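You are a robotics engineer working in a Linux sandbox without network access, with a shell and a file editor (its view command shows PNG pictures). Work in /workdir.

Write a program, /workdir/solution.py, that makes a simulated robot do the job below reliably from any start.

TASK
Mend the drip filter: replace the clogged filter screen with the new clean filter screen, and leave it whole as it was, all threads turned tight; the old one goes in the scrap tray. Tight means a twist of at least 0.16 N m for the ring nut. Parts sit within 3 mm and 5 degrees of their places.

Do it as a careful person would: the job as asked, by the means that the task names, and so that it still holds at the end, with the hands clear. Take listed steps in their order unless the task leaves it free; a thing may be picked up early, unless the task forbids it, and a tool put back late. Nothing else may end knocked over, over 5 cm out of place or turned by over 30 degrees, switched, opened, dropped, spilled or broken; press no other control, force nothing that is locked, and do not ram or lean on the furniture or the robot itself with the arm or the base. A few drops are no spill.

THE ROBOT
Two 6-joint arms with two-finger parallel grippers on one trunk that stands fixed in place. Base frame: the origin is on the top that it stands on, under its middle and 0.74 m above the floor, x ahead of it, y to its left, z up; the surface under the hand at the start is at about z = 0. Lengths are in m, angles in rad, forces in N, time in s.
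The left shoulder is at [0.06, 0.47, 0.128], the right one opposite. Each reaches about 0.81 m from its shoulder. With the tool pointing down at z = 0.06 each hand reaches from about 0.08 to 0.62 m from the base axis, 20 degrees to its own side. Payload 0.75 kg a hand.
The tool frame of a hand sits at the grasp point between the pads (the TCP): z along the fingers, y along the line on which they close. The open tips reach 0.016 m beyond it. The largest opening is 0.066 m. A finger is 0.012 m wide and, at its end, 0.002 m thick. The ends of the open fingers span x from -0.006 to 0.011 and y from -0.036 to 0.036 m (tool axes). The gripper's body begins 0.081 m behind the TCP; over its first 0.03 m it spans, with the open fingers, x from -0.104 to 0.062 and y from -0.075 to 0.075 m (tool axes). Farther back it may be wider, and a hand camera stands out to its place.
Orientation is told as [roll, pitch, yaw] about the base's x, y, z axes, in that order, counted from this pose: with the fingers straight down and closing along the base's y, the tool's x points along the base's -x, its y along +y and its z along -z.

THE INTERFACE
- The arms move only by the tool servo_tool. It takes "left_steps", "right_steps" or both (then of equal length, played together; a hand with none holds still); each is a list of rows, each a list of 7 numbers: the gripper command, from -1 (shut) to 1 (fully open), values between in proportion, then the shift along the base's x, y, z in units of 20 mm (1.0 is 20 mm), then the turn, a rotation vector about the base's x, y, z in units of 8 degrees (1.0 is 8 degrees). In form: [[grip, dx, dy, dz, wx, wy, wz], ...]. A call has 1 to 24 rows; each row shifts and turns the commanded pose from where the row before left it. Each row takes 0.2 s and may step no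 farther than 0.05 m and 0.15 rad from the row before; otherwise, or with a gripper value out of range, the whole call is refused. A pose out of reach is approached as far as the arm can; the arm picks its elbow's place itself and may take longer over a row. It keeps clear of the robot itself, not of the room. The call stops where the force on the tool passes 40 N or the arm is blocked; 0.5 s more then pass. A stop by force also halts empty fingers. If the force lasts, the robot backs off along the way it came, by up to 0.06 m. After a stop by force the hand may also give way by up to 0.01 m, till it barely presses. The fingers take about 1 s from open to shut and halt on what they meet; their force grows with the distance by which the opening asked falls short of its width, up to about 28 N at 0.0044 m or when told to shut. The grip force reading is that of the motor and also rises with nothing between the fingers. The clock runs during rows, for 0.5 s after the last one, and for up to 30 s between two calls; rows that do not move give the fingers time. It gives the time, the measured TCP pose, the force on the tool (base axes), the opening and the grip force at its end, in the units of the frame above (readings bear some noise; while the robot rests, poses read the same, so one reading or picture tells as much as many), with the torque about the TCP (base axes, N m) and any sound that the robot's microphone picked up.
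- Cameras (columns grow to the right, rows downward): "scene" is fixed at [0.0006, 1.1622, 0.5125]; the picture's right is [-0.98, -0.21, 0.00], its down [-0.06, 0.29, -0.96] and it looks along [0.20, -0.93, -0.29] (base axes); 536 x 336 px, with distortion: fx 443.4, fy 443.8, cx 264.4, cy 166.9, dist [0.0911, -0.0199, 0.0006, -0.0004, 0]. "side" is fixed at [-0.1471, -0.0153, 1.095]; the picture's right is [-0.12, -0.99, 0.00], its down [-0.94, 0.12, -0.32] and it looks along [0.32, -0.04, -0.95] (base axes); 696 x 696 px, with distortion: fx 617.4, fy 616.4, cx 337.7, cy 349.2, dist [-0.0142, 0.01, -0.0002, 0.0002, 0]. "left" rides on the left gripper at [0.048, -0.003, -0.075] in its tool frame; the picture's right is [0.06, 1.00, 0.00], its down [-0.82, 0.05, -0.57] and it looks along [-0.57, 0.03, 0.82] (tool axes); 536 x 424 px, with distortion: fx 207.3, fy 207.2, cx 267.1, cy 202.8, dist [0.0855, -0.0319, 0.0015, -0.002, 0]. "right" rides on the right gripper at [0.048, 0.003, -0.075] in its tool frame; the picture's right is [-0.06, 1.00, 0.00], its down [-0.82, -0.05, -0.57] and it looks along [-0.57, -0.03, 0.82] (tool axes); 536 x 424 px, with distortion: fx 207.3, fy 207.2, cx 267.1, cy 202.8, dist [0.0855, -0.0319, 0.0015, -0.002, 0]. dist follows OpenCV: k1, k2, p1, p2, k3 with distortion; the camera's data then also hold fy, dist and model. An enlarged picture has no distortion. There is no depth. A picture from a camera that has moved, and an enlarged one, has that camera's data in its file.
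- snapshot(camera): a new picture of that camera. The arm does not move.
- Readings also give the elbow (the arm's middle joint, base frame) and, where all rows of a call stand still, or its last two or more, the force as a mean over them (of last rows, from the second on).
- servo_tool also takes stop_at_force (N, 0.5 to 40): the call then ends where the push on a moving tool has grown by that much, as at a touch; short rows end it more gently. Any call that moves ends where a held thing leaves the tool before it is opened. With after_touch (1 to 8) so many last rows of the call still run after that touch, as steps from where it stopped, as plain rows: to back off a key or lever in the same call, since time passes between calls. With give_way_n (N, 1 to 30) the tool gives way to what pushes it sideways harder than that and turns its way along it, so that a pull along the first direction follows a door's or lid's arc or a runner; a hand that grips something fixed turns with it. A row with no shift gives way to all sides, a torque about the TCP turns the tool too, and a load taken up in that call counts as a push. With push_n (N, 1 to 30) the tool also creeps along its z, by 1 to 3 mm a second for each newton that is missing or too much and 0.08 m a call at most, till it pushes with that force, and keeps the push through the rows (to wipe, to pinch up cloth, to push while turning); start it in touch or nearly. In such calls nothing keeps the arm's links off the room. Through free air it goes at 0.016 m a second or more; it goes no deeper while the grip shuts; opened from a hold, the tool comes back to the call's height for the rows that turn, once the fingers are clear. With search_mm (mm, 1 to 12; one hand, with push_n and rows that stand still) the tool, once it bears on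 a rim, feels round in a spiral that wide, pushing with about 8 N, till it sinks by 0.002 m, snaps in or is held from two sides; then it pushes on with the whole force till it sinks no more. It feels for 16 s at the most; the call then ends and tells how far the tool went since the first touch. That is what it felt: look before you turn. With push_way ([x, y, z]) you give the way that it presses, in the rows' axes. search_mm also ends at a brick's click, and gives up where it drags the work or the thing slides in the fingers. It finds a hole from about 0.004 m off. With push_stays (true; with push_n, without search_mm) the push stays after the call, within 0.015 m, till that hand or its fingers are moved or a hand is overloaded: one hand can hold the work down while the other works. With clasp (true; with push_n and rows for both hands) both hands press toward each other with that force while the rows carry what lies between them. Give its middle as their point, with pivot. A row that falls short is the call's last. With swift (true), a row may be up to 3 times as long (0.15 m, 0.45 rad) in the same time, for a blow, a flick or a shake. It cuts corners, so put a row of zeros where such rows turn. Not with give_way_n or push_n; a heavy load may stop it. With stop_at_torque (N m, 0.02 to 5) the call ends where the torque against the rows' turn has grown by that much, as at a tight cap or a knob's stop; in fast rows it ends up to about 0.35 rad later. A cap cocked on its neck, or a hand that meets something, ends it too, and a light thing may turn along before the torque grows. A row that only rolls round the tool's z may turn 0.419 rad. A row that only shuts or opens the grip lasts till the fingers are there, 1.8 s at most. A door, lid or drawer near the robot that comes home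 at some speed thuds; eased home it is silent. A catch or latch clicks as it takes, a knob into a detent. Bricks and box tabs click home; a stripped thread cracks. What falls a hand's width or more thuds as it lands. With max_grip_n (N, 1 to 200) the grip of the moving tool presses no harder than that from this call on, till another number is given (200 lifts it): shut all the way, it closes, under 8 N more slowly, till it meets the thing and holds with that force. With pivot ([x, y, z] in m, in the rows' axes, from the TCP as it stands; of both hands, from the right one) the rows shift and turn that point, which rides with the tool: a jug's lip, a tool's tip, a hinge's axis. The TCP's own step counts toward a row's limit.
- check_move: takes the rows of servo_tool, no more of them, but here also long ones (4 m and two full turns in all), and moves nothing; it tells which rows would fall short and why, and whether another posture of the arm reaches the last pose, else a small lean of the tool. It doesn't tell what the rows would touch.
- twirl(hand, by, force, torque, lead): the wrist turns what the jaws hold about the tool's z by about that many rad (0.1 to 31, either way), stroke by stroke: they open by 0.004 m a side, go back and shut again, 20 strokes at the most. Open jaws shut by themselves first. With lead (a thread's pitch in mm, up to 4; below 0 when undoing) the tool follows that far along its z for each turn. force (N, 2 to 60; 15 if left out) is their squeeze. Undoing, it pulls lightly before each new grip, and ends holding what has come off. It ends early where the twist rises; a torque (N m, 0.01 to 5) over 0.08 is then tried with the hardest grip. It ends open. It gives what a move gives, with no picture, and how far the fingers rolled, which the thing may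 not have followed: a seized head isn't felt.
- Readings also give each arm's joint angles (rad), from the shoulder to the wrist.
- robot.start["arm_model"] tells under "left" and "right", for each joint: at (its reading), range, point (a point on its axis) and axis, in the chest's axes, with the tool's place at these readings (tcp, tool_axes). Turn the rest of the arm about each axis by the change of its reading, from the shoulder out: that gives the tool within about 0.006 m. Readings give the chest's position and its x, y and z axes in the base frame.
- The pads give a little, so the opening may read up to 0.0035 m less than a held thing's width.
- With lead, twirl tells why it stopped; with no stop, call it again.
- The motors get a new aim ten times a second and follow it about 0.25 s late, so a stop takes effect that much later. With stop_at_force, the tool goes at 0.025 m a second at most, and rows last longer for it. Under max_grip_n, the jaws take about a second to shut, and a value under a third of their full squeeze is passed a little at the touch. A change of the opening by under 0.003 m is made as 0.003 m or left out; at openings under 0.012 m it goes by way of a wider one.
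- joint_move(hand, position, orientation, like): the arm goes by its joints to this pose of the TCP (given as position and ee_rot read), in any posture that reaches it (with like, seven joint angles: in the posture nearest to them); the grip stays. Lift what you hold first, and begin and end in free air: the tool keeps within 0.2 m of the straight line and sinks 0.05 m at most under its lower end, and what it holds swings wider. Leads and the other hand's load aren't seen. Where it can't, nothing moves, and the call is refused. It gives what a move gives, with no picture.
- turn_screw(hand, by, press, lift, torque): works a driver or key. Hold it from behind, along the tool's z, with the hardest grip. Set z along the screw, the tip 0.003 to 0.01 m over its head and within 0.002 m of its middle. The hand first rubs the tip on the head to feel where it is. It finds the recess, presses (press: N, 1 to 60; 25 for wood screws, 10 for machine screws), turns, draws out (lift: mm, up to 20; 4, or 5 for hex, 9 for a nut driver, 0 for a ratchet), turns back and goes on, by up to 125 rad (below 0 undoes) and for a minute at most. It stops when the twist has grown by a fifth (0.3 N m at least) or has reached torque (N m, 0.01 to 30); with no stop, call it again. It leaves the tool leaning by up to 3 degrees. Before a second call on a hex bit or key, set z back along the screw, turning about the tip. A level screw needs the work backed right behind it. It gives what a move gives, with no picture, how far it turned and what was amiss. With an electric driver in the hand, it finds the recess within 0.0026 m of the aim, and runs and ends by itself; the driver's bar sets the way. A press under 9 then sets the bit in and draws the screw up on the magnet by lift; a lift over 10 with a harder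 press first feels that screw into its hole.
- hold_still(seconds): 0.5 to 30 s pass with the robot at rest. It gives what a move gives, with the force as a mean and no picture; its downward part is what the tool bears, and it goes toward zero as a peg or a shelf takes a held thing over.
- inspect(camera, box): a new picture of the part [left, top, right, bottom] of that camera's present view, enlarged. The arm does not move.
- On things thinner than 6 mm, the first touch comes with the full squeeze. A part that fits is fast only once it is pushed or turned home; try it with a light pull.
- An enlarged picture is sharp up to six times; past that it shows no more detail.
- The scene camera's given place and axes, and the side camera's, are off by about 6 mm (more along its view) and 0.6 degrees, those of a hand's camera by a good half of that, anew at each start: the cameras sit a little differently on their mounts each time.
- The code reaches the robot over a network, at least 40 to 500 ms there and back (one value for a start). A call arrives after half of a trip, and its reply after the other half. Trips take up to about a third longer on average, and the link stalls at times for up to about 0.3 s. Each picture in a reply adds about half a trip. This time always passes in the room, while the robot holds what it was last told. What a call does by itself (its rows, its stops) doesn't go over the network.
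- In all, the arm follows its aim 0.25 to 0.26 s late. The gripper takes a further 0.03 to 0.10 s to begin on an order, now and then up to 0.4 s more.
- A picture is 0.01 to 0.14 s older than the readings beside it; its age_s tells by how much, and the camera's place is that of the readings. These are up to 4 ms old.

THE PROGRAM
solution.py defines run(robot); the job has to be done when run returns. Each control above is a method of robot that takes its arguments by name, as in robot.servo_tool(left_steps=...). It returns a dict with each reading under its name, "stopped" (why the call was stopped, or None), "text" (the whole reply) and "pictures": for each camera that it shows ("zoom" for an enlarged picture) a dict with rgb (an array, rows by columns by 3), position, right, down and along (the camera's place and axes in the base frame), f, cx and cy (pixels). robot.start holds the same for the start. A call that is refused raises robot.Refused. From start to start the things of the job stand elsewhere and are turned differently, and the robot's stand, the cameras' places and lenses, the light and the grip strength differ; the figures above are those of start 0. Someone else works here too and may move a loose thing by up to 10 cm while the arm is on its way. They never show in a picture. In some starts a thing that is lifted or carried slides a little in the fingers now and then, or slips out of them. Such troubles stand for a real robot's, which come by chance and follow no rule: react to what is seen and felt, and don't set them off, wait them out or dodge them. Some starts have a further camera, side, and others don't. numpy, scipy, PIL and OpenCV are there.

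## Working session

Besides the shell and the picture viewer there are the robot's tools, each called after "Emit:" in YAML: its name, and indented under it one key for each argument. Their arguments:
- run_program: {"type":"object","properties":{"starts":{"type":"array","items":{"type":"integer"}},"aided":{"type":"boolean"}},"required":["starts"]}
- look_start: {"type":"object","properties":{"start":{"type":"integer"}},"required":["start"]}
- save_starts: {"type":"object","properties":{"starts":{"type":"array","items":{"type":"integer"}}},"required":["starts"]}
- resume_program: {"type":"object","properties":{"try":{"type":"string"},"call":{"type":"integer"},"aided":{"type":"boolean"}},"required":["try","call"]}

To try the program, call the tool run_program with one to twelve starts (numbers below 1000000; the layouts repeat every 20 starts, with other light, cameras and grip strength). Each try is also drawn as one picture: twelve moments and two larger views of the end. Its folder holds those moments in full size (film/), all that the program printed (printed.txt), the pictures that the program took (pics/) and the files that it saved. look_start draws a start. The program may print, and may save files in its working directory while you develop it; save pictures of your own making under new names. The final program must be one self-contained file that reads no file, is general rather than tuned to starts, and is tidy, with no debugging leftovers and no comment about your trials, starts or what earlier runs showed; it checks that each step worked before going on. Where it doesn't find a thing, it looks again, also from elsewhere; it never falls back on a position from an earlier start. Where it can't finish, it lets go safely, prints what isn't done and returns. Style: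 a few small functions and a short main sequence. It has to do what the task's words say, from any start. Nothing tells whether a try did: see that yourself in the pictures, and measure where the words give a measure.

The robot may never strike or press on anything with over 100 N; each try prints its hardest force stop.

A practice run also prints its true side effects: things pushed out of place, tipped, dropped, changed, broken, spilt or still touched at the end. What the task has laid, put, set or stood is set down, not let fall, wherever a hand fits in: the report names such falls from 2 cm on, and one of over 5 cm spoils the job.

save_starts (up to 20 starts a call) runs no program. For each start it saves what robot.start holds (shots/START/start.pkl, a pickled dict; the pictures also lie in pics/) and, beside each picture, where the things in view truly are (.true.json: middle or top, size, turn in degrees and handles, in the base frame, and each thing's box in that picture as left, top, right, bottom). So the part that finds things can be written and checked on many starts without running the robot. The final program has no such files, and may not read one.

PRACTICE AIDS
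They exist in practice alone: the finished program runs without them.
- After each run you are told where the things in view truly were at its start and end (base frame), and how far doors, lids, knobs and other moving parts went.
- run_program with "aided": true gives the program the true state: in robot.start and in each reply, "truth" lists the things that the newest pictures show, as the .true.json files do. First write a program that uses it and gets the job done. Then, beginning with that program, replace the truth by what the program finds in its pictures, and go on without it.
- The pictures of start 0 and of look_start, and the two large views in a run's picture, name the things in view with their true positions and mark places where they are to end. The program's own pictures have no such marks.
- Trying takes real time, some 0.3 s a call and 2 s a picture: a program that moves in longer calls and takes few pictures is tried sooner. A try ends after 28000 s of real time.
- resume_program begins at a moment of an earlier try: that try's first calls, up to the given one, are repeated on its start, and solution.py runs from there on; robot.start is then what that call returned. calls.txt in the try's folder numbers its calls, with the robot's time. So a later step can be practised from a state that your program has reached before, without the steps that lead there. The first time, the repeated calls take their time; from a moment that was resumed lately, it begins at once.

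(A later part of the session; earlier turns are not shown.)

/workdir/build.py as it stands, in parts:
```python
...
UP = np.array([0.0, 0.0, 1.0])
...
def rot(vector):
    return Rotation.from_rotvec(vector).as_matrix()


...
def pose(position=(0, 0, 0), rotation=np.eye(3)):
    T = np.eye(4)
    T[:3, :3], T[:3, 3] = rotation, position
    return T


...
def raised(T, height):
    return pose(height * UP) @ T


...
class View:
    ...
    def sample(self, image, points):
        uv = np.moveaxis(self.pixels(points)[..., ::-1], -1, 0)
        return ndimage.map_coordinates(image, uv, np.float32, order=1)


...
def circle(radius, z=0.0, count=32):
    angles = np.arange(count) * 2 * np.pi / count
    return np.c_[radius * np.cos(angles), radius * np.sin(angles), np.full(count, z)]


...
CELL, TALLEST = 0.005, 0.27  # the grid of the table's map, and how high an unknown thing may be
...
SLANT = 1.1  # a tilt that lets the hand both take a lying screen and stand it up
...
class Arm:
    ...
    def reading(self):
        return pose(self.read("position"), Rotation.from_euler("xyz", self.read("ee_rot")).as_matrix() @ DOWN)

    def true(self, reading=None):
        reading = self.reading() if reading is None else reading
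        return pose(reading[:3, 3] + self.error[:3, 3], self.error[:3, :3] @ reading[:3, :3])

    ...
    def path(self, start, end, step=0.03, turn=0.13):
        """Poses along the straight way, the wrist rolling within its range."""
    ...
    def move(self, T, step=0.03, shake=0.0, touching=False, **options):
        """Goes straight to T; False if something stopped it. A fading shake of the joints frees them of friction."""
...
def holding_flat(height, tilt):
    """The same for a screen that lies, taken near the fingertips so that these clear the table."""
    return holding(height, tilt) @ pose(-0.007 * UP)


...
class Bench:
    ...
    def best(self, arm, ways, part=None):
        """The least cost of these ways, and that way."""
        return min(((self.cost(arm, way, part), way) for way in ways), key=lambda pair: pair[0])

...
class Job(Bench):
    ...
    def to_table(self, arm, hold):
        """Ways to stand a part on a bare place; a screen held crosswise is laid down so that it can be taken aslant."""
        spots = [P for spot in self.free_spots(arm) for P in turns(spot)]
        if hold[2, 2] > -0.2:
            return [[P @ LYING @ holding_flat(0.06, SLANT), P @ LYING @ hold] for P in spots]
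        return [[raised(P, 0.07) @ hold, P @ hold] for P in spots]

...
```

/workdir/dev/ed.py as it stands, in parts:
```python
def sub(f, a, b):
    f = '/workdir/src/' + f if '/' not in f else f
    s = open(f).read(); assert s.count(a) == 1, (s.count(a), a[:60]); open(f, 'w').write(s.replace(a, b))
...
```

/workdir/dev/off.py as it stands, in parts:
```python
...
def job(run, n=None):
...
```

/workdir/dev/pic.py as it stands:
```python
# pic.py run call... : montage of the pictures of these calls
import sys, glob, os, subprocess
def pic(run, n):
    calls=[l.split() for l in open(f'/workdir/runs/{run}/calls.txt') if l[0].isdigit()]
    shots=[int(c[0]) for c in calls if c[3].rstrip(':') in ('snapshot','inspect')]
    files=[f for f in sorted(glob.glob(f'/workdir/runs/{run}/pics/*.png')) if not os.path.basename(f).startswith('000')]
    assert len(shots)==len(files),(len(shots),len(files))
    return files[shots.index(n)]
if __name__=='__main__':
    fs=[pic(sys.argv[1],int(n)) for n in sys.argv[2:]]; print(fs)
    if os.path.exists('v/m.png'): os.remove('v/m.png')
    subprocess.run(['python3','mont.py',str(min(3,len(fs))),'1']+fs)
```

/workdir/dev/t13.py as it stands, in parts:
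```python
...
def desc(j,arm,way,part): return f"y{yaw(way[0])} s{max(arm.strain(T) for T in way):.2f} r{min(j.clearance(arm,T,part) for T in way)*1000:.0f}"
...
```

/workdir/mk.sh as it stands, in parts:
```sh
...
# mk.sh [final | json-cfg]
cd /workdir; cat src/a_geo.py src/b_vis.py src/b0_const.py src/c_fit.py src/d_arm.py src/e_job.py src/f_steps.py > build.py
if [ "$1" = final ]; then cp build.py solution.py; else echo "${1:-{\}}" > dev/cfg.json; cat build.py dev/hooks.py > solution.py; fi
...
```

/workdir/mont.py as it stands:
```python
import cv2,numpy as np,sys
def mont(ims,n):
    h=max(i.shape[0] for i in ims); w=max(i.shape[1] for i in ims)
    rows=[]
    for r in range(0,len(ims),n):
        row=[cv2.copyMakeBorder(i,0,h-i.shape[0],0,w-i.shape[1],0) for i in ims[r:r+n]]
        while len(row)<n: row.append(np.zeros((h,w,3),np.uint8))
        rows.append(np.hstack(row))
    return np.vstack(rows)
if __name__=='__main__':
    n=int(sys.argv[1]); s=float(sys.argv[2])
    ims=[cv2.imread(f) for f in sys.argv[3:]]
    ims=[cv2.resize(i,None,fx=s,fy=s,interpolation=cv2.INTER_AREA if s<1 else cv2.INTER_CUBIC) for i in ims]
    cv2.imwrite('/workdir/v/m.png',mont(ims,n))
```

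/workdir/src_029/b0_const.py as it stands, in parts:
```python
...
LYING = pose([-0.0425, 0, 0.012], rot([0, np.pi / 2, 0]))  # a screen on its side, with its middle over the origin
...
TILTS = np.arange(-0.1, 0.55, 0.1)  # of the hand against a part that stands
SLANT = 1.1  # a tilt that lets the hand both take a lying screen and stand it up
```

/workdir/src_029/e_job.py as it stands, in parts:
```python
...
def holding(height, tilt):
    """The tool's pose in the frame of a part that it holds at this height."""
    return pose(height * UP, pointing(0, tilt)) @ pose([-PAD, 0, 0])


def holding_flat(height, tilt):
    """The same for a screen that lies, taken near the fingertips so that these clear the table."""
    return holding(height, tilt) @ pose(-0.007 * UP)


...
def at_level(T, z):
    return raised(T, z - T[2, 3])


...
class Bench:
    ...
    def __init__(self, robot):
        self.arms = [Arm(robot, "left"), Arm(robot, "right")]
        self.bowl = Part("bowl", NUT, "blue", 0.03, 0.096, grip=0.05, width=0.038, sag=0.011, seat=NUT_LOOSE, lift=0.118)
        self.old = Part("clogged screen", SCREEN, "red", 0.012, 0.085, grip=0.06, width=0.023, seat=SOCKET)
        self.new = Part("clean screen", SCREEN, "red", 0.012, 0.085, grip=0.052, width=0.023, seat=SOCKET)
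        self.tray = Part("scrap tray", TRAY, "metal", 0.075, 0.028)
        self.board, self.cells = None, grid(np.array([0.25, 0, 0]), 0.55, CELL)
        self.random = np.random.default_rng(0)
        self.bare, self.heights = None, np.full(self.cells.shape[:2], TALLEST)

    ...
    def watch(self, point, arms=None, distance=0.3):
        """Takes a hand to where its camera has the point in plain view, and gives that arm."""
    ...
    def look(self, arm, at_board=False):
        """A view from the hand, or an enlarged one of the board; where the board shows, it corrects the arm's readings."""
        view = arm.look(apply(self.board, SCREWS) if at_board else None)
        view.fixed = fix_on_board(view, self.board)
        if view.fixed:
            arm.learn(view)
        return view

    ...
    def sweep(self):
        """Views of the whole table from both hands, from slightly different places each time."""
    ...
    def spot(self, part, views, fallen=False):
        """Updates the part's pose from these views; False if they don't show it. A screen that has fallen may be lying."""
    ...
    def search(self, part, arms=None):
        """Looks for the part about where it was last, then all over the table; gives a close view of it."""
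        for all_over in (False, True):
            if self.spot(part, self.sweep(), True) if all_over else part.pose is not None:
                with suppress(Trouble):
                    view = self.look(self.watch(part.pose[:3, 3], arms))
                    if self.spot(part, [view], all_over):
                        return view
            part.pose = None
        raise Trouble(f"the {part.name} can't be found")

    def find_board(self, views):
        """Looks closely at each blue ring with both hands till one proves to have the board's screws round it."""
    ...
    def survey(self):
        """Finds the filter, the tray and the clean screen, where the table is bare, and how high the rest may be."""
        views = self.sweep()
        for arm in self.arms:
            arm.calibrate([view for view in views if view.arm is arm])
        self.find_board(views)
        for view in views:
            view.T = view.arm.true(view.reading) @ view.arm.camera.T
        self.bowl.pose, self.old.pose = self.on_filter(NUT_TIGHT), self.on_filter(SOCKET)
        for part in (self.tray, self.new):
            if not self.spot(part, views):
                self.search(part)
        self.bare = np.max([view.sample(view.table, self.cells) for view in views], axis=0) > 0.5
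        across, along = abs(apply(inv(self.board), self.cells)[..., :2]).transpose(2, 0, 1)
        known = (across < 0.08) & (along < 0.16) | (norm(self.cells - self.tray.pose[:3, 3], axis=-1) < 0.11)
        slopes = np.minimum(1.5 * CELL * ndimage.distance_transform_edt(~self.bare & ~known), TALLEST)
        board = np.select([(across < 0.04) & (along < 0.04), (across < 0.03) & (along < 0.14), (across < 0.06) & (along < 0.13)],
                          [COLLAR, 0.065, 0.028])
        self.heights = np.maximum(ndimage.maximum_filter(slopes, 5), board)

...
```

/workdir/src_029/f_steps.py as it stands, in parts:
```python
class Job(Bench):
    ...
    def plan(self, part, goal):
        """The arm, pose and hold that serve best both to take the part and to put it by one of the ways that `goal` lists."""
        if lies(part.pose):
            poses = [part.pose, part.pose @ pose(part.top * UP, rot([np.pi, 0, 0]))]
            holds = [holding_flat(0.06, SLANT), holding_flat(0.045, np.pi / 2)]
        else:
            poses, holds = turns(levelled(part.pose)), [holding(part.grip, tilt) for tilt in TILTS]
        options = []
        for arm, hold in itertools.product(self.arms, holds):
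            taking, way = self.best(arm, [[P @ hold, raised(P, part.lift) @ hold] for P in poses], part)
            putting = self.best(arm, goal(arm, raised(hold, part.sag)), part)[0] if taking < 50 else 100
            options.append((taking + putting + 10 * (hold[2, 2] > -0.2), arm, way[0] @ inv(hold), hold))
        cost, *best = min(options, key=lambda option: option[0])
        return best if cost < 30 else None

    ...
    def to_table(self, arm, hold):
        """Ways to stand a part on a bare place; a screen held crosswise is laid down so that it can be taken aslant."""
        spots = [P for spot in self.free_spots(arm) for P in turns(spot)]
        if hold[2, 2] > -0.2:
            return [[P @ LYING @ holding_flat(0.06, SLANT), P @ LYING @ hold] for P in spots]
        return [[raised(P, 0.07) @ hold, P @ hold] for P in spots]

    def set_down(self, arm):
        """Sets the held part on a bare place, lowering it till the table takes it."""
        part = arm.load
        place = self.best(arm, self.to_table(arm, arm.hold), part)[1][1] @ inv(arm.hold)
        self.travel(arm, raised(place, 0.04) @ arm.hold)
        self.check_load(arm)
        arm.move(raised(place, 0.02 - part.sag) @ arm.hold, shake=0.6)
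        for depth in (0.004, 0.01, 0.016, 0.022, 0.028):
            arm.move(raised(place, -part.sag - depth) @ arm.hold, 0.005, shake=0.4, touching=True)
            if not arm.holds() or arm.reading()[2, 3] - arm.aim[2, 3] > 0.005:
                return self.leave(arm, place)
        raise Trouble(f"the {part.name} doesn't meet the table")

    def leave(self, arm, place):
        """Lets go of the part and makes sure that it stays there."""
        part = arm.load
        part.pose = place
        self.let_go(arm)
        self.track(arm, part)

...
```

View /workdir/v/m.png

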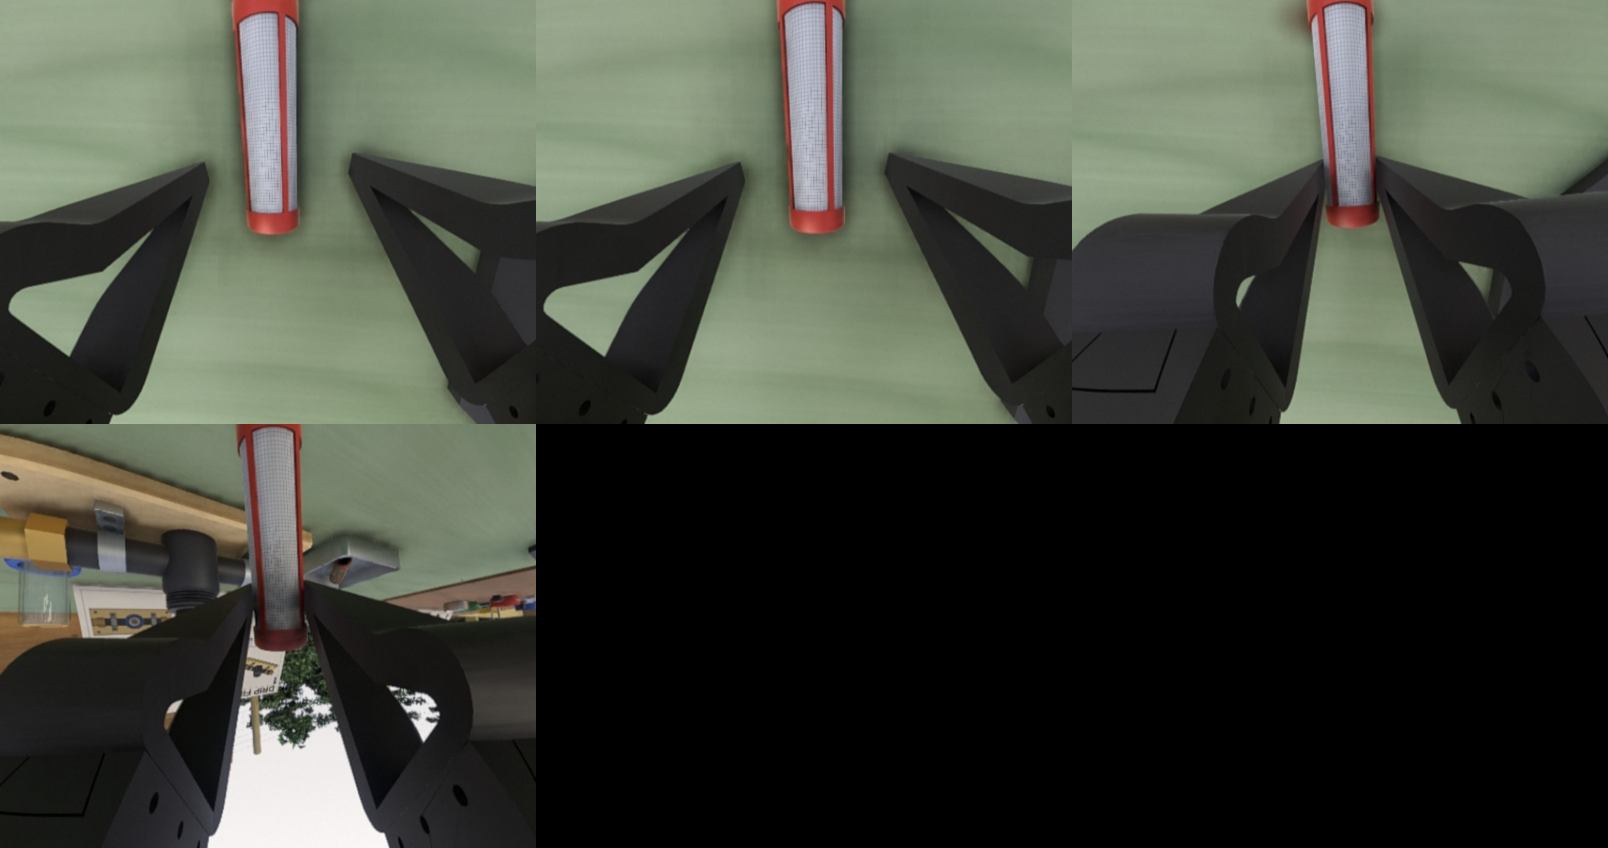

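```bash
cd /workdir && cat dev/off.py; sed -n 1,25p dev/t13.py; ls runs/030_start336/ runs/030_start323
```

```text
import sys, pickle, glob; sys.path.insert(0,'/workdir')
from build import *
np.set_printoptions(suppress=True, precision=3, linewidth=200)
class R: pass
def job(run, n=None):
    r = R(); r.start = pickle.load(open(f'/workdir/runs/{run}/start.pkl', 'rb')); j = Job(r)
    ns = sorted(int(f.split('state')[-1][:-4]) for f in glob.glob(f'/workdir/runs/{run}/state*.pkl'))
    d, j.c, _ = pickle.load(open(f'/workdir/runs/{run}/state{n or [x for x in ns if x][0]}.pkl', 'rb'))
    for k, v in d.items():
        if k != 'arms': getattr(j, k).__dict__.update(pose=v['pose']) if isinstance(getattr(j, k, None), Part) else setattr(j, k, v)
    for a, s in zip(j.arms, d['arms']):
        a.camera.T = s.pop('camera'); a.__dict__.update(s); a.load = next((p for p in (j.bowl, j.old, j.new) if p.name == a.load), None)
    return j
import sys; sys.path.insert(0,'/workdir/dev')
from off import *
import time
RUNS={}
for d in sorted(glob.glob('/workdir/runs/02[456]_*')): RUNS[int(d.split('start')[1])%20]=d.split('/')[-1]
def vis(j,arm,T):
    u,v=arm.camera.pixels(apply(j.board,SCREWS),T@arm.camera.T).T
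    return int(np.sum((abs(u-268)<255)&(v>8)))
def yaw(T): return round(np.degrees(np.arctan2(-T[0,1],T[1,1])))
def desc(j,arm,way,part): return f"y{yaw(way[0])} s{max(arm.strain(T) for T in way):.2f} r{min(j.clearance(arm,T,part) for T in way)*1000:.0f}"
def plan(j,part,goal,seat=False):
    p=j.plan(part,goal)
    if not p: return None,None,'FAIL'
    arm,P,hold=p; c,w=j.best(arm,goal(arm,raised(hold,part.sag)),part)
    return arm,w[-1]@inv(raised(hold,part.sag)),f"{arm.side[0]} t{np.degrees(hold[0,2]):.0f} {desc(j,arm,[P@hold,raised(P,part.lift)@hold],part)} > {desc(j,arm,w,part)}"+(f" v{[vis(j,arm,T) for T in w]}" if seat else '')
if __name__=='__main__':
  for k,r in sorted(RUNS.items()):
    j=job(r); t=time.time(); out=[]
    j.bowl.pose=j.on_filter(.083); a,P,s=plan(j,j.bowl,j.to_table); out.append(s+f" @{P[:2,3].round(2)}" if a else s)
    if a: j.bowl.pose=P
    out.append(plan(j,j.old,j.to_tray)[2]); j.old.pose=None
    print(k,j.c[:2],' | '.join(out))
runs/030_start323:
calls.txt
film
film.png
fits.pkl
log.txt
pics
printed.txt
solution.py
start.pkl
state0.pkl
state110.pkl
state132.pkl
state175.pkl
state18.pkl
state225.pkl
state253.pkl
state271.pkl
state273.pkl
state278.pkl

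runs/030_start336/:
calls.txt
film
film.png
fits.pkl
log.txt
pics
printed.txt
solution.py
start.pkl
state0.pkl
state122.pkl
state147.pkl
state18.pkl
state191.pkl
state239.pkl
state268.pkl
state286.pkl
state289.pkl
state293.pkl
```

```bash
cd /workdir && cat > dev/t14.py <<'E'
import sys; sys.path.insert(0,'/workdir/dev')
from off import *
from t13 import desc
ims=[]
for r,n,name in (('030_start323',271,'new'),('030_start336',286,'new'),('030_start328',303,'new'),('030_start320',None,'old'),('030_start339',None,'old')):
    ns = sorted(int(f.split('state')[-1][:-4]) for f in glob.glob(f'/workdir/runs/{r}/state*.pkl'))
    j=job(r,n or ns[-2]); p=getattr(j,name); print(r,p.pose[:3,3],p.pose[:3,2])
    for a in j.arms:
        for hold in (holding_flat(.06,SLANT),holding_flat(.045,np.pi/2)):
            for P in (p.pose, p.pose @ pose(p.top * UP, rot([np.pi, 0, 0]))):
                print('  ',a.side,desc(j,a,[P@hold,raised(P,p.lift)@hold],p),end='')
            c,w=j.best(a,j.to_table(a,hold),p); print(' >',round(c,1),desc(j,a,w,p))
    im=np.dstack([j.heights/TALLEST*255,j.bare*120,j.heights*0]).astype(np.uint8).copy()
    for q in (p,j.bowl):
        i,k=((q.pose[:2,3]-j.cells[0,0,:2])/CELL).astype(int); cv2.circle(im,(int(k),int(i)),3,(0,0,255),-1)
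    ims.append(cv2.resize(im[::-1,::-1],None,fx=1.5,fy=1.5))
cv2.imwrite('v/h.png',np.hstack(ims))
E
python3 dev/t14.py
```

```text
030_start323 [ 0.282 -0.01   0.012] [ 0.494 -0.87  -0.   ]
   left y-60 s1.53 r4   left y120 s1.24 r-55 > 3.4 y-90 s0.98 r15
   left y-60 s1.03 r-25   left y120 s1.25 r-25 > 1.7 y0 s0.66 r3
   right y-60 s0.64 r4   right y120 s0.85 r-55 > 53.8 y30 s1.02 r15
   right y-60 s0.83 r-25   right y120 s0.65 r-25 > 2.0 y-60 s0.89 r3
030_start336 [ 0.463 -0.311  0.012] [-0.919 -0.394 -0.   ]
   left y-157 s2.43 r4   left y23 s2.48 r-27 > 3.1 y-135 s0.92 r15
   left y-157 s2.43 r-0   left y23 s2.43 r-0 > 1.7 y15 s0.70 r3
   right y-157 s1.26 r4   right y23 s0.76 r-27 > 3.2 y15 s0.96 r15
   right y-157 s1.27 r-0   right y23 s0.46 r-0 > 1.7 y0 s0.50 r3Traceback (most recent call last):
  File "/workdir/dev/t14.py", line 7, in <module>
    j=job(r,n or ns[-2]); p=getattr(j,name); print(r,p.pose[:3,3],p.pose[:3,2])
  File "/workdir/dev/off.py", line 8, in job
    d, j.c, _ = pickle.load(open(f'/workdir/runs/{run}/state{n or [x for x in ns if x][0]}.pkl', 'rb'))
                            ~~~~^^^^^^^^^^^^^^^^^^^^^^^^^^^^^^^^^^^^^^^^^^^^^^^^^^^^^^^^^^^^^^^^^^^^^^
FileNotFoundError: [Errno 2] No such file or directory: '/workdir/runs/030_start328/state303.pkl'
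```

View /workdir/v/h.png

```text
The path /workdir/v/h.png does not exist. Please provide a valid path.
```

```bash
cd /workdir && python3 - <<'E'
import sys; sys.path.insert(0,'dev')
from ed import sub, block
e,f='src/e_job.py','src/f_steps.py'
sub(e,'''    return holding(height, tilt) @ pose(-0.007 * UP)''','''    return holding(height, tilt) @ pose(-0.009 * UP)''')
sub(e,'''        self.bare, self.heights = None, np.full(self.cells.shape[:2], TALLEST)''','''        self.bare, self.heights = np.zeros(self.cells.shape[:2], bool), np.full(self.cells.shape[:2], TALLEST)''')
sub(e,'''        """Finds the filter, the tray and the clean screen, where the table is bare, and how high the rest may be."""''','''        """Finds the filter, the tray and the clean screen, and maps the table."""''')
sub(e,'''        self.bare = np.max([view.sample(view.table, self.cells) for view in views], axis=0) > 0.5
''','''        self.map_table(views)

    def map_table(self, views):
        """Notes where the table has been seen bare, and how high the rest may be."""
        self.bare |= np.max([view.sample(view.table, self.cells) for view in views], axis=0) > 0.5
''')
sub(e,'''        for all_over in (False, True):
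            if self.spot(part, self.sweep(), True) if all_over else part.pose is not None:
                with suppress(Trouble):
                    view = self.look(self.watch(part.pose[:3, 3], arms))
                    if self.spot(part, [view], all_over):
                        return view
            part.pose = None
''','''        for all_over in (False, True):
            views = self.sweep() if all_over else []
            if self.spot(part, views, all_over) or part.pose is not None:
                self.map_table(views)
                with suppress(Trouble):
                    view = self.look(self.watch(part.pose[:3, 3], arms))
                    if self.spot(part, [view], all_over):
                        return view
            part.pose = None
''')
E
grep -n "map_table" -A12 src/e_job.py | tail -22
```

```text
207-
208-    def find_board(self, views):
209-        """Looks closely at each blue ring with both hands till one proves to have the board's screws round it."""
210-        for T in [T for _, T in self.sightings(self.bowl, views, [pose(NUT_TIGHT * UP)]) if norm(T[:2, 3]) < 0.45][:4]:
211-            self.board, fixes = pose(T[:3, 3] * [1, 1, 0]), []
212-            for arm in self.arms:
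--
250:        self.map_table(views)
251-
252:    def map_table(self, views):
253-        """Notes where the table has been seen bare, and how high the rest may be."""
254-        self.bare |= np.max([view.sample(view.table, self.cells) for view in views], axis=0) > 0.5
255-        across, along = abs(apply(inv(self.board), self.cells)[..., :2]).transpose(2, 0, 1)
256-        known = (across < 0.08) & (along < 0.16) | (norm(self.cells - self.tray.pose[:3, 3], axis=-1) < 0.11)
257-        slopes = np.minimum(1.5 * CELL * ndimage.distance_transform_edt(~self.bare & ~known), TALLEST)
258-        board = np.select([(across < 0.04) & (along < 0.04), (across < 0.03) & (along < 0.14), (across < 0.06) & (along < 0.13)],
259-                          [COLLAR, 0.065, 0.028])
260-        self.heights = np.maximum(ndimage.maximum_filter(slopes, 5), board)
261-
262-    def free_spots(self, arm):
263-        """Bare places within the arm's reach, near the filter but well away from the loose things."""
264-        def distance(point):
```

```bash
cd /workdir && python3 - <<'E'
import sys; sys.path.insert(0,'dev')
from ed import sub, block
e,f='src/e_job.py','src/f_steps.py'
sub(e,'''            views = self.sweep() if all_over else []
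            if self.spot(part, views, all_over) or part.pose is not None:
                self.map_table(views)
''','''            if all_over:
                views = self.sweep()
                self.spot(part, views, fallen=True)
                self.map_table(views)
            if part.pose is not None:
''')
sub(e,'''        known = (across < 0.08) & (along < 0.16) | (norm(self.cells - self.tray.pose[:3, 3], axis=-1) < 0.11)
''','''        known = (across < 0.08) & (along < 0.16)
        if self.tray.pose is not None:
            known |= norm(self.cells - self.tray.pose[:3, 3], axis=-1) < 0.11
''')
sub(f,'''            poses = [part.pose, part.pose @ pose(part.top * UP, rot([np.pi, 0, 0]))]
            holds = [holding_flat(0.06, SLANT), holding_flat(0.045, np.pi / 2)]''','''            poses = [at_level(part.pose, part.radius) @ end for end in (pose(), pose(part.top * UP, rot([np.pi, 0, 0])))]
            holds = [ASLANT, CROSSWISE]''')
sub(f,'''P @ LYING @ holding_flat(0.06, SLANT), P''','''P @ LYING @ ASLANT, P''')
sub(f,'''            if not arm.holds() or arm.reading()[2, 3] - arm.aim[2, 3] > 0.005:
                return self.leave(arm, place)''','''            if not arm.holds() or arm.reading()[2, 3] - arm.aim[2, 3] > 0.005:
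                arm.move(arm.true())
                return self.leave(arm, place)''')
sub(e,'''def holding_flat(height, tilt):
    """The same for a screen that lies, taken near the fingertips so that these clear the table."""
    return holding(height, tilt) @ pose(-0.009 * UP)
''','''# Holds on a screen that lies, near the fingertips so that these clear the table; the first lets the hand stand it up.
ASLANT = holding(0.052, 1.1) @ pose(-0.009 * UP)
CROSSWISE = holding(0.045, np.pi / 2) @ pose(-0.009 * UP)
''')
sub('src/b0_const.py','''SLANT = 1.1  # a tilt that lets the hand both take a lying screen and stand it up
''','')
E
grep -n "SLANT\|holding_flat" src/*.py; ./mk.sh '{"faults": {"drop clogged screen": {"n":1,"table":0.04,"lean":0.3}, "drop clean screen": {"n":1,"lean":0.3}, "shift bowl":[0.05,-0.06,0], "shift scrap tray":[0.04,0.06,0]}}'
cat > dev/t14.py <<'E'
import sys; sys.path.insert(0,'/workdir/dev')
from off import *
from t13 import desc
ims=[]
for r,name in (('030_start323','new'),('030_start336','new'),('030_start328','new'),('030_start320','old'),('030_start339','old')):
    ns = sorted(int(f.split('state')[-1][:-4]) for f in glob.glob(f'/workdir/runs/{r}/state*.pkl'))
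    j=job(r,ns[-2]); p=getattr(j,name); print(r,p.pose[:3,3],p.pose[:3,2]); p.pose=at_level(p.pose,.012)
    for a in j.arms:
        for hold in (ASLANT,CROSSWISE):
            for P in (p.pose, p.pose @ pose(p.top * UP, rot([np.pi, 0, 0]))):
                print('  ',a.side,desc(j,a,[P@hold,raised(P,p.lift)@hold],p),end='')
            c,w=j.best(a,j.to_table(a,hold),p); print(' >',round(c,1),desc(j,a,w,p))
    im=np.dstack([j.heights/TALLEST*255,j.bare*120,j.heights*0]).astype(np.uint8).copy()
    for q in (p,j.bowl):
        i,k=((q.pose[:2,3]-j.cells[0,0,:2])/CELL).astype(int); cv2.circle(im,(int(k),int(i)),3,(0,0,255),-1)
    ims.append(cv2.resize(im[::-1,::-1],None,fx=1.5,fy=1.5))
cv2.imwrite('v/h.png',np.hstack(ims))
E
python3 dev/t14.py
```

```text
src/e_job.py:35:ASLANT = holding(0.052, 1.1) @ pose(-0.009 * UP)
src/f_steps.py:51:            holds = [ASLANT, CROSSWISE]
src/f_steps.py:124:            return [[P @ LYING @ ASLANT, P @ LYING @ hold] for P in spots]
1058 build.py
{"faults": {"drop clogged screen": {"n":1,"table":0.04,"lean":0.3}, "drop clean screen": {"n":1,"lean":0.3}, "shift bowl":[0.05,-0.06,0], "shift scrap tray":[0.04,0.06,0]}}
030_start323 [ 0.281 -0.01   0.013] [ 0.506 -0.863 -0.   ]
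   left y-60 s1.49 r-14   left y120 s1.23 r-53 > 3.9 y-90 s0.99 r8
   left y-60 s1.03 r-23   left y120 s1.25 r-23 > 1.5 y0 s0.66 r5
   right y-60 s0.65 r-14   right y120 s0.83 r-53 > 54.1 y30 s1.03 r8
   right y-60 s0.83 r-23   right y120 s0.64 r-23 > 1.8 y-60 s0.89 r5
030_start336 [ 0.465 -0.313  0.012] [-0.919 -0.394 -0.   ]
   left y-157 s2.44 r6   left y23 s2.49 r-25 > 3.5 y-135 s0.93 r8
   left y-157 s2.45 r1   left y23 s2.45 r1 > 1.5 y15 s0.70 r5
   right y-157 s1.26 r6   right y23 s0.74 r-25 > 3.5 y-15 s0.95 r8
   right y-157 s1.27 r1   right y23 s0.46 r1 > 1.5 y0 s0.50 r5
030_start328 [ 0.239 -0.205  0.007] [ 0.53  -0.848  0.   ]
   left y-58 s2.20 r6   left y122 s1.22 r-14 > 54.0 y-150 s0.93 r-36
   left y-58 s1.74 r5   left y122 s1.68 r5 > 1.9 y-120 s0.85 r5
   right y-58 s0.49 r6   right y122 s0.43 r-14 > 3.5 y30 s0.96 r8
   right y-58 s0.71 r5   right y122 s0.57 r5 > 1.8 y120 s0.76 r5
030_start320 [0.099 0.047 0.008] [ 0.064 -0.998 -0.   ]
   left y-86 s1.16 r-22   left y94 s1.26 r-6 > 54.0 y-60 s1.04 r8
   left y-86 s0.67 r-16   left y94 s1.27 r-16 > 1.5 y-15 s0.63 r5
   right y-86 s1.15 r-22   right y94 s1.00 r-6 > 3.7 y135 s0.95 r8
   right y-86 s1.22 r-16   right y94 s0.62 r-16 > 1.5 y-15 s0.70 r5
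030_start339 [0.124 0.129 0.008] [-0.539 -0.843 -0.   ]
   left y-123 s0.60 r-43   left y57 s0.83 r6 > 53.9 y0 s0.93 r-20
   left y-123 s0.43 r-19   left y57 s1.02 r5 > 1.9 y-120 s0.86 r5
   right y-123 s0.95 r-43   right y57 s1.37 r6 > 53.8 y0 s0.90 r-20
   right y-123 s1.07 r-19   right y57 s0.96 r5 > 2.0 y120 s0.88 r5
```

View /workdir/v/h.png

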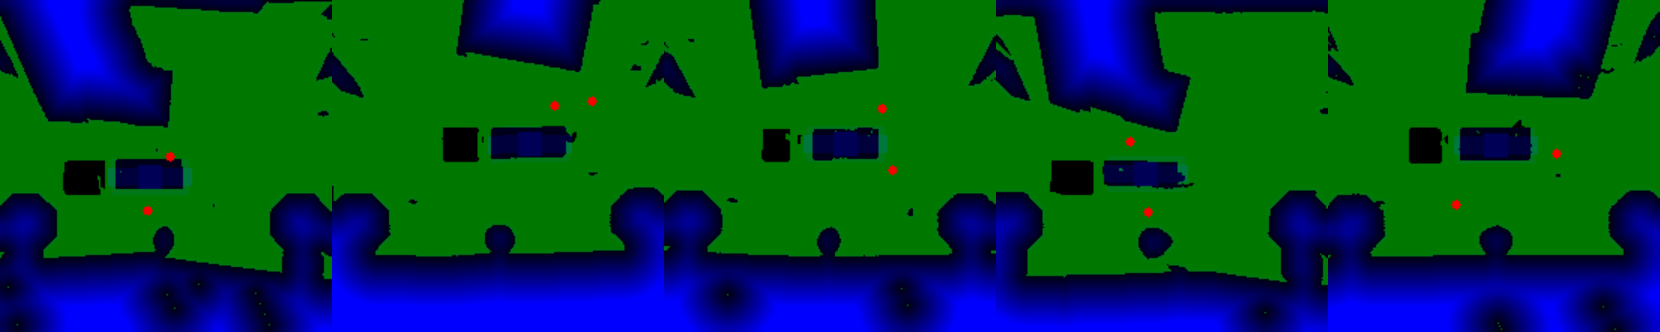

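Emit:
run_program:
  starts: [348,351,356,342,345,347]
  aided: true

```text
start 348: the program ran to its end; ended at 381 s after 164 calls; force stops 0; side effects: none; picture: runs/031_start348/film.png
truly, at the start (base frame, m): clean filter screen middle [0.105, -0.25, 0.043], turned 131.0 degrees; filter bowl middle [0.32, -0.05, 0.128], turned -90.0 degrees; ring nut middle [0.32, -0.05, 0.084], turned -90.0 degrees; clogged filter screen middle [0.32, -0.05, 0.121], turned -90.0 degrees; scrap tray top [0.31, 0.17, 0.004], turned -90.0 degrees; scrap tray middle [0.31, 0.17, 0.014], turned -90.0 degrees
truly, at the end (base frame, m): clean filter screen middle [0.105, -0.25, 0.043], turned 131.0 degrees; filter bowl middle [0.449, -0.182, 0.042], turned -74.0 degrees; ring nut middle [0.448, -0.183, 0.01], turned 62.0 degrees; clogged filter screen middle [0.18, -0.053, 0.012], turned -81.0 degrees; scrap tray top [0.31, 0.17, 0.004], turned -90.0 degrees; scrap tray middle [0.31, 0.17, 0.014], turned -90.0 degrees
Trouble: the clogged screen isn't in the fingers.
98, in pick
    self.locate(part)
    ~~~~~~~~~~~^^^^^^
  File "solution.py", line 725, in locate
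    self.search(part)
    ~~~~~~~~~~~^^^^^^
  File "solution.py", line 1189, in search
    r = _search(j, part, *x); f = FAULT.pop('shift ' + part.name, None) if ST['n'] > 40 else None
  File "solution.py", line 616, in search
    self.spot(part, views, fallen=True)
    ~~~~~~~~~^^^^^^^^^^^^^^^^^^^^^^^^^^
  File "solution.py", line 1109, in g
    if after: log(name, after(s, r, *a, **k))
                        ~~~~~^^^^^^^^^^^^^^^
TypeError: <lambda>() got an unexpected keyword argument 'fallen'

start 351: the program ran to its end; ended at 343 s after 154 calls; force stops 0; side effects: none; picture: runs/031_start351/film.png
truly, at the start (base frame, m): clean filter screen middle [0.283, -0.247, 0.043], turned -141.0 degrees; filter bowl middle [0.27, 0.0, 0.128], turned -90.0 degrees; ring nut middle [0.27, 0.0, 0.084], turned -90.0 degrees; clogged filter screen middle [0.27, 0.0, 0.121], turned -90.0 degrees; scrap tray top [0.26, 0.22, 0.004], turned -90.0 degrees; scrap tray middle [0.26, 0.22, 0.014], turned -90.0 degrees; drip filter leaflet middle [0.527, 0.056, 0.133], turned -106.0 degrees
truly, at the end (base frame, m): clean filter screen middle [0.283, -0.247, 0.043], turned -141.0 degrees; filter bowl middle [0.148, -0.001, 0.042], turned -94.0 degrees; ring nut middle [0.148, -0.001, 0.01], turned 89.0 degrees; clogged filter screen middle [0.434, 0.314, 0.043], turned -76.0 degrees; scrap tray top [0.26, 0.22, 0.004], turned -90.0 degrees; scrap tray middle [0.26, 0.22, 0.014], turned -90.0 degrees; drip filter leaflet middle [0.527, 0.056, 0.133], turned -106.0 degrees
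Trouble: the clogged screen isn't in the fingers.
98, in pick
    self.locate(part)
    ~~~~~~~~~~~^^^^^^
  File "solution.py", line 725, in locate
    self.search(part)
    ~~~~~~~~~~~^^^^^^
  File "solution.py", line 1189, in search
    r = _search(j, part, *x); f = FAULT.pop('shift ' + part.name, None) if ST['n'] > 40 else None
  File "solution.py", line 616, in search
    self.spot(part, views, fallen=True)
    ~~~~~~~~~^^^^^^^^^^^^^^^^^^^^^^^^^^
  File "solution.py", line 1109, in g
    if after: log(name, after(s, r, *a, **k))
                        ~~~~~^^^^^^^^^^^^^^^
TypeError: <lambda>() got an unexpected keyword argument 'fallen'

start 356: the program ran to its end; ended at 336 s after 153 calls; force stops 0; side effects: none; picture: runs/031_start356/film.png
truly, at the start (base frame, m): clean filter screen middle [0.327, -0.243, 0.043], turned -5.0 degrees; filter bowl middle [0.32, -0.1, 0.128], turned -90.0 degrees; ring nut middle [0.32, -0.1, 0.084], turned -90.0 degrees; clogged filter screen middle [0.32, -0.1, 0.121], turned -90.0 degrees; scrap tray top [0.31, 0.12, 0.004], turned -90.0 degrees
truly, at the end (base frame, m): clean filter screen middle [0.327, -0.243, 0.043], turned -5.0 degrees; filter bowl middle [0.446, -0.172, 0.042], turned -87.0 degrees; ring nut middle [0.445, -0.172, 0.01], turned 71.0 degrees; clogged filter screen middle [0.119, 0.027, 0.043], turned -120.0 degrees; scrap tray top [0.31, 0.12, 0.004], turned -90.0 degrees; scrap tray middle [0.31, 0.12, 0.014], turned -90.0 degrees
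Trouble: the clogged screen isn't in the fingers.
98, in pick
    self.locate(part)
    ~~~~~~~~~~~^^^^^^
  File "solution.py", line 725, in locate
    self.search(part)
    ~~~~~~~~~~~^^^^^^
  File "solution.py", line 1189, in search
    r = _search(j, part, *x); f = FAULT.pop('shift ' + part.name, None) if ST['n'] > 40 else None
  File "solution.py", line 616, in search
    self.spot(part, views, fallen=True)
    ~~~~~~~~~^^^^^^^^^^^^^^^^^^^^^^^^^^
  File "solution.py", line 1109, in g
    if after: log(name, after(s, r, *a, **k))
                        ~~~~~^^^^^^^^^^^^^^^
TypeError: <lambda>() got an unexpected keyword argument 'fallen'

start 342: the program ran to its end; ended at 382 s after 153 calls; force stops 0; side effects: none; picture: runs/031_start342/film.png
truly, at the start (base frame, m): clean filter screen middle [0.034, -0.098, 0.043], turned 19.0 degrees; filter bowl middle [0.17, 0.0, 0.128], turned -90.0 degrees; ring nut middle [0.17, 0.0, 0.084], turned -90.0 degrees; clogged filter screen middle [0.17, 0.0, 0.121], turned -90.0 degrees; scrap tray top [0.16, 0.22, 0.004], turned -90.0 degrees; drip filter leaflet middle [0.466, -0.039, 0.133], turned -95.0 degrees; scrap tray middle [0.16, 0.22, 0.014], turned -90.0 degrees
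truly, at the end (base frame, m): clean filter screen middle [0.034, -0.098, 0.043], turned 19.0 degrees; filter bowl middle [0.274, 0.045, 0.042], turned -88.0 degrees; ring nut middle [0.273, 0.045, 0.01], turned 80.0 degrees; clogged filter screen middle [0.362, 0.229, 0.043], turned -85.0 degrees; scrap tray top [0.16, 0.22, 0.004], turned -90.0 degrees; scrap tray middle [0.16, 0.22, 0.014], turned -90.0 degrees; drip filter leaflet middle [0.466, -0.039, 0.133], turned -95.0 degrees
Trouble: the clogged screen isn't in the fingers.
98, in pick
    self.locate(part)
    ~~~~~~~~~~~^^^^^^
  File "solution.py", line 725, in locate
    self.search(part)
    ~~~~~~~~~~~^^^^^^
  File "solution.py", line 1189, in search
    r = _search(j, part, *x); f = FAULT.pop('shift ' + part.name, None) if ST['n'] > 40 else None
  File "solution.py", line 616, in search
    self.spot(part, views, fallen=True)
    ~~~~~~~~~^^^^^^^^^^^^^^^^^^^^^^^^^^
  File "solution.py", line 1109, in g
    if after: log(name, after(s, r, *a, **k))
                        ~~~~~^^^^^^^^^^^^^^^
TypeError: <lambda>() got an unexpected keyword argument 'fallen'

start 345: the program ran to its end; ended at 406 s after 165 calls; force stops 0; side effects: none; picture: runs/031_start345/film.png
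truly, at the start (base frame, m): clean filter screen middle [0.081, -0.059, 0.043], turned -158.0 degrees; filter bowl middle [0.17, 0.05, 0.128], turned -90.0 degrees; ring nut middle [0.17, 0.05, 0.084], turned -90.0 degrees; clogged filter screen middle [0.17, 0.05, 0.121], turned -90.0 degrees; scrap tray top [0.16, 0.27, 0.004], turned -90.0 degrees; scrap tray middle [0.16, 0.27, 0.014], turned -90.0 degrees
truly, at the end (base frame, m): clean filter screen middle [0.081, -0.059, 0.043], turned -158.0 degrees; filter bowl middle [0.38, 0.209, 0.042], turned -98.0 degrees; ring nut middle [0.38, 0.209, 0.01], turned 65.0 degrees; clogged filter screen middle [0.278, 0.036, 0.043], turned -79.0 degrees; scrap tray top [0.16, 0.27, 0.004], turned -90.0 degrees; scrap tray middle [0.16, 0.27, 0.014], turned -90.0 degrees; drip filter leaflet middle [0.473, -0.061, 0.133], turned -76.0 degrees
Trouble: the filter's board isn't in view.
Trouble: the clogged screen isn't in the fingers.
98, in pick
    self.locate(part)
    ~~~~~~~~~~~^^^^^^
  File "solution.py", line 725, in locate
    self.search(part)
    ~~~~~~~~~~~^^^^^^
  File "solution.py", line 1189, in search
    r = _search(j, part, *x); f = FAULT.pop('shift ' + part.name, None) if ST['n'] > 40 else None
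  File "solution.py", line 616, in search
    self.spot(part, views, fallen=True)
    ~~~~~~~~~^^^^^^^^^^^^^^^^^^^^^^^^^^
  File "solution.py", line 1109, in g
    if after: log(name, after(s, r, *a, **k))
                        ~~~~~^^^^^^^^^^^^^^^
TypeError: <lambda>() got an unexpected keyword argument 'fallen'

start 347: the program ran to its end; ended at 386 s after 168 calls; force stops 0; side effects: none; picture: runs/031_start347/film.png
truly, at the start (base frame, m): clean filter screen middle [0.082, -0.19, 0.043], turned -159.0 degrees; filter bowl middle [0.22, 0.05, 0.128], turned -90.0 degrees; ring nut middle [0.22, 0.05, 0.084], turned -90.0 degrees; clogged filter screen middle [0.22, 0.05, 0.121], turned -90.0 degrees; scrap tray top [0.21, 0.27, 0.004], turned -90.0 degrees; drip filter leaflet middle [0.417, 0.069, 0.133], turned -100.0 degrees; scrap tray middle [0.21, 0.27, 0.014], turned -90.0 degrees
truly, at the end (base frame, m): clean filter screen middle [0.082, -0.19, 0.043], turned -159.0 degrees; filter bowl middle [0.111, 0.05, 0.042], turned -161.0 degrees; ring nut middle [0.111, 0.051, 0.01], turned -8.0 degrees; clogged filter screen middle [0.439, 0.335, 0.012], turned 86.0 degrees; scrap tray top [0.21, 0.27, 0.004], turned -90.0 degrees; scrap tray middle [0.21, 0.27, 0.014], turned -90.0 degrees; drip filter leaflet middle [0.417, 0.069, 0.133], turned -100.0 degrees
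Trouble: the filter's board isn't in view.
Trouble: the clogged screen isn't in the fingers.
98, in pick
    self.locate(part)
    ~~~~~~~~~~~^^^^^^
  File "solution.py", line 725, in locate
    self.search(part)
    ~~~~~~~~~~~^^^^^^
  File "solution.py", line 1189, in search
    r = _search(j, part, *x); f = FAULT.pop('shift ' + part.name, None) if ST['n'] > 40 else None
  File "solution.py", line 616, in search
    self.spot(part, views, fallen=True)
    ~~~~~~~~~^^^^^^^^^^^^^^^^^^^^^^^^^^
  File "solution.py", line 1109, in g
    if after: log(name, after(s, r, *a, **k))
                        ~~~~~^^^^^^^^^^^^^^^
TypeError: <lambda>() got an unexpected keyword argument 'fallen'
```

```bash
cd /workdir && sed -i "s/lambda j, r, p, \*v: f\"{p.name} {r} {vs/lambda j, r, p, *v, **k: f\"{p.name} {r} {vs/" dev/hooks.py && grep -c "\*v, \*\*k" dev/hooks.py; for s in 345 347; do echo == $s; grep -n -B8 -A14 "TROUBLE the filter's board" runs/031_start$s/log.txt | cut -c1-170; done; grep -l "board isn't in view" runs/02[5-9]*/printed.txt runs/03*/printed.txt
```

```text
1
== 345
30-24 move l [171 51 138] ln [-0 0] y-2 miss [-0.3 1.5 -2.2] sh
31-25 look fix [0.3 -1 -0.1] 0.5d
32-26 move l [171 49 138] ln [-0 0] y-2 miss [0.4 -0.4 -1.6] sh
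33-27 look fix [-0.3 -0.1 -0.1] 0.1d
34-30 move l [168 51 141] ln [-0 3] y180 miss [-1 0.6 1.5] sh
35-31 look fix [-2.3 0.5 0.4] 0.4d
36-32 move l [169 50 136] ln [-0 0] y-180 miss [0.5 -0.4 -3.8] sh
37-33 look nofix
38:33 TROUBLE the filter's board isn't in view
39-34 move l [170 48 257] ln [-0 -0] y-180 miss [0.8 -1.7 7] sh
40-34 ===== take_off_bowl
41-34 travel left to [170.6 46 215] strain 0.61 room 29
42-36 move l [172 50 218] ln [-0 2] y1 lagz 3 miss [-2.3 0.1 2.9] 
43-37 look fix [2.2 0.4 -1] 0.7d
44-38 move l [173 51 212] ln [-1 2] y1 miss [-1.3 0.9 -2.9] sh
45-39 look fix [-0.2 0.1 0.8] 0.1d
46-40 move l [171 51 137] ln [-0 0] y-2 miss [-0.4 1.4 -2.9] sh
47-41 look fix [0.5 -1.2 -0.2] 0.5d
48-42 move l [172 49 139] ln [-0 -0] y-3 miss [1 -1.2 -0.8] sh
49-43 look fix [-0.1 0.3 0.2] 0.1d
50-46 move l [167 51 144] ln [-1 3] y180 miss [-1.9 0.8 3.8] sh
51-47 look fix [-2.2 0.6 -0] 0.4d
52-48 move l [170 52 135] ln [-0 1] y-180 miss [0.6 1.7 -4.5] sh
== 347
32-26 move l [220 52 140] ln [0 0] y-2 miss [-0.6 2 0.2] sh
33-27 look fix [0.5 0.7 0.2] 1.0d
34-28 move l [221 50 141] ln [0 -0] y-2 miss [-0.3 -0.4 1.4] sh
35-29 look fix [-0.1 -0.2 -0.3] 0.1d
36-32 move l [218 50 139] ln [-1 2] y180 miss [-1.3 -0.5 -1.2] sh
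37-33 look fix [-2 0.7 0.3] 0.3d
38-34 move l [220 50 135] ln [-0 1] y-180 miss [0.9 0.5 -4.9] sh
39-35 look nofix
40:35 TROUBLE the filter's board isn't in view
41-36 move l [220 48 255] ln [0 0] y180 miss [0.5 -2.2 5] sh
42-36 ===== take_off_bowl
43-36 travel left to [221 54 215] strain 0.68 room 29
44-38 move l [223 51 218] ln [-1 2] y1 lagz 3 miss [-1.3 0.6 3.5] 
45-39 look fix [1.5 -1.1 0.1] 1.2d
46-40 move l [222 51 213] ln [-1 3] y1 miss [-2.1 1.2 -1.5] sh
47-41 look fix [0.4 0 -0.1] 0.1d
48-42 move l [221 51 138] ln [0 0] y-2 miss [0.2 1.2 -1.8] sh
49-43 look fix [0.3 0.4 -0.2] 1.2d
50-44 move l [222 50 142] ln [0 -0] y-2 miss [1 0 1.7] sh
51-45 look fix [-0.2 0.1 -0] 0.1d
52-48 move l [217 49 141] ln [-1 3] y180 miss [-2.5 -0.6 0.8] sh
53-49 look fix [-1.7 0.6 0.2] 0.3d
54-50 move l [219 50 136] ln [-0 1] y180 miss [0.2 0.1 -3.8] sh
runs/025_start39/printed.txt
runs/031_start345/printed.txt
runs/031_start347/printed.txt
```

```bash
cd /workdir && rm -f v/m.png; python3 dev/pic.py 031_start345 31 33 && cp v/m.png v/m1.png; rm v/m.png; python3 dev/pic.py 031_start347 33 35 && python3 -c "
import cv2,numpy as np
a,b=cv2.imread('v/m1.png'),cv2.imread('v/m.png'); print(a.shape,b.shape); w=min(a.shape[1],b.shape[1]); cv2.imwrite('v/m.png',np.vstack([a[:,:w],b[:,:w]]))"; grep -c nofix runs/029*/log.txt; grep -B3 "TROUBLE the filter's board" runs/025_start39/log.txt
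```

```text
['/workdir/runs/031_start345/pics/041_zoom.png', '/workdir/runs/031_start345/pics/044_zoom.png']
['/workdir/runs/031_start347/pics/042_zoom.png', '/workdir/runs/031_start347/pics/045_zoom.png']
(421, 1072, 3) (421, 1072, 3)
runs/029_start300/log.txt:28
runs/029_start303/log.txt:28
runs/029_start304/log.txt:29
runs/029_start308/log.txt:37
runs/029_start311/log.txt:38
runs/029_start313/log.txt:24
runs/029_start316/log.txt:28
runs/029_start319/log.txt:28
```

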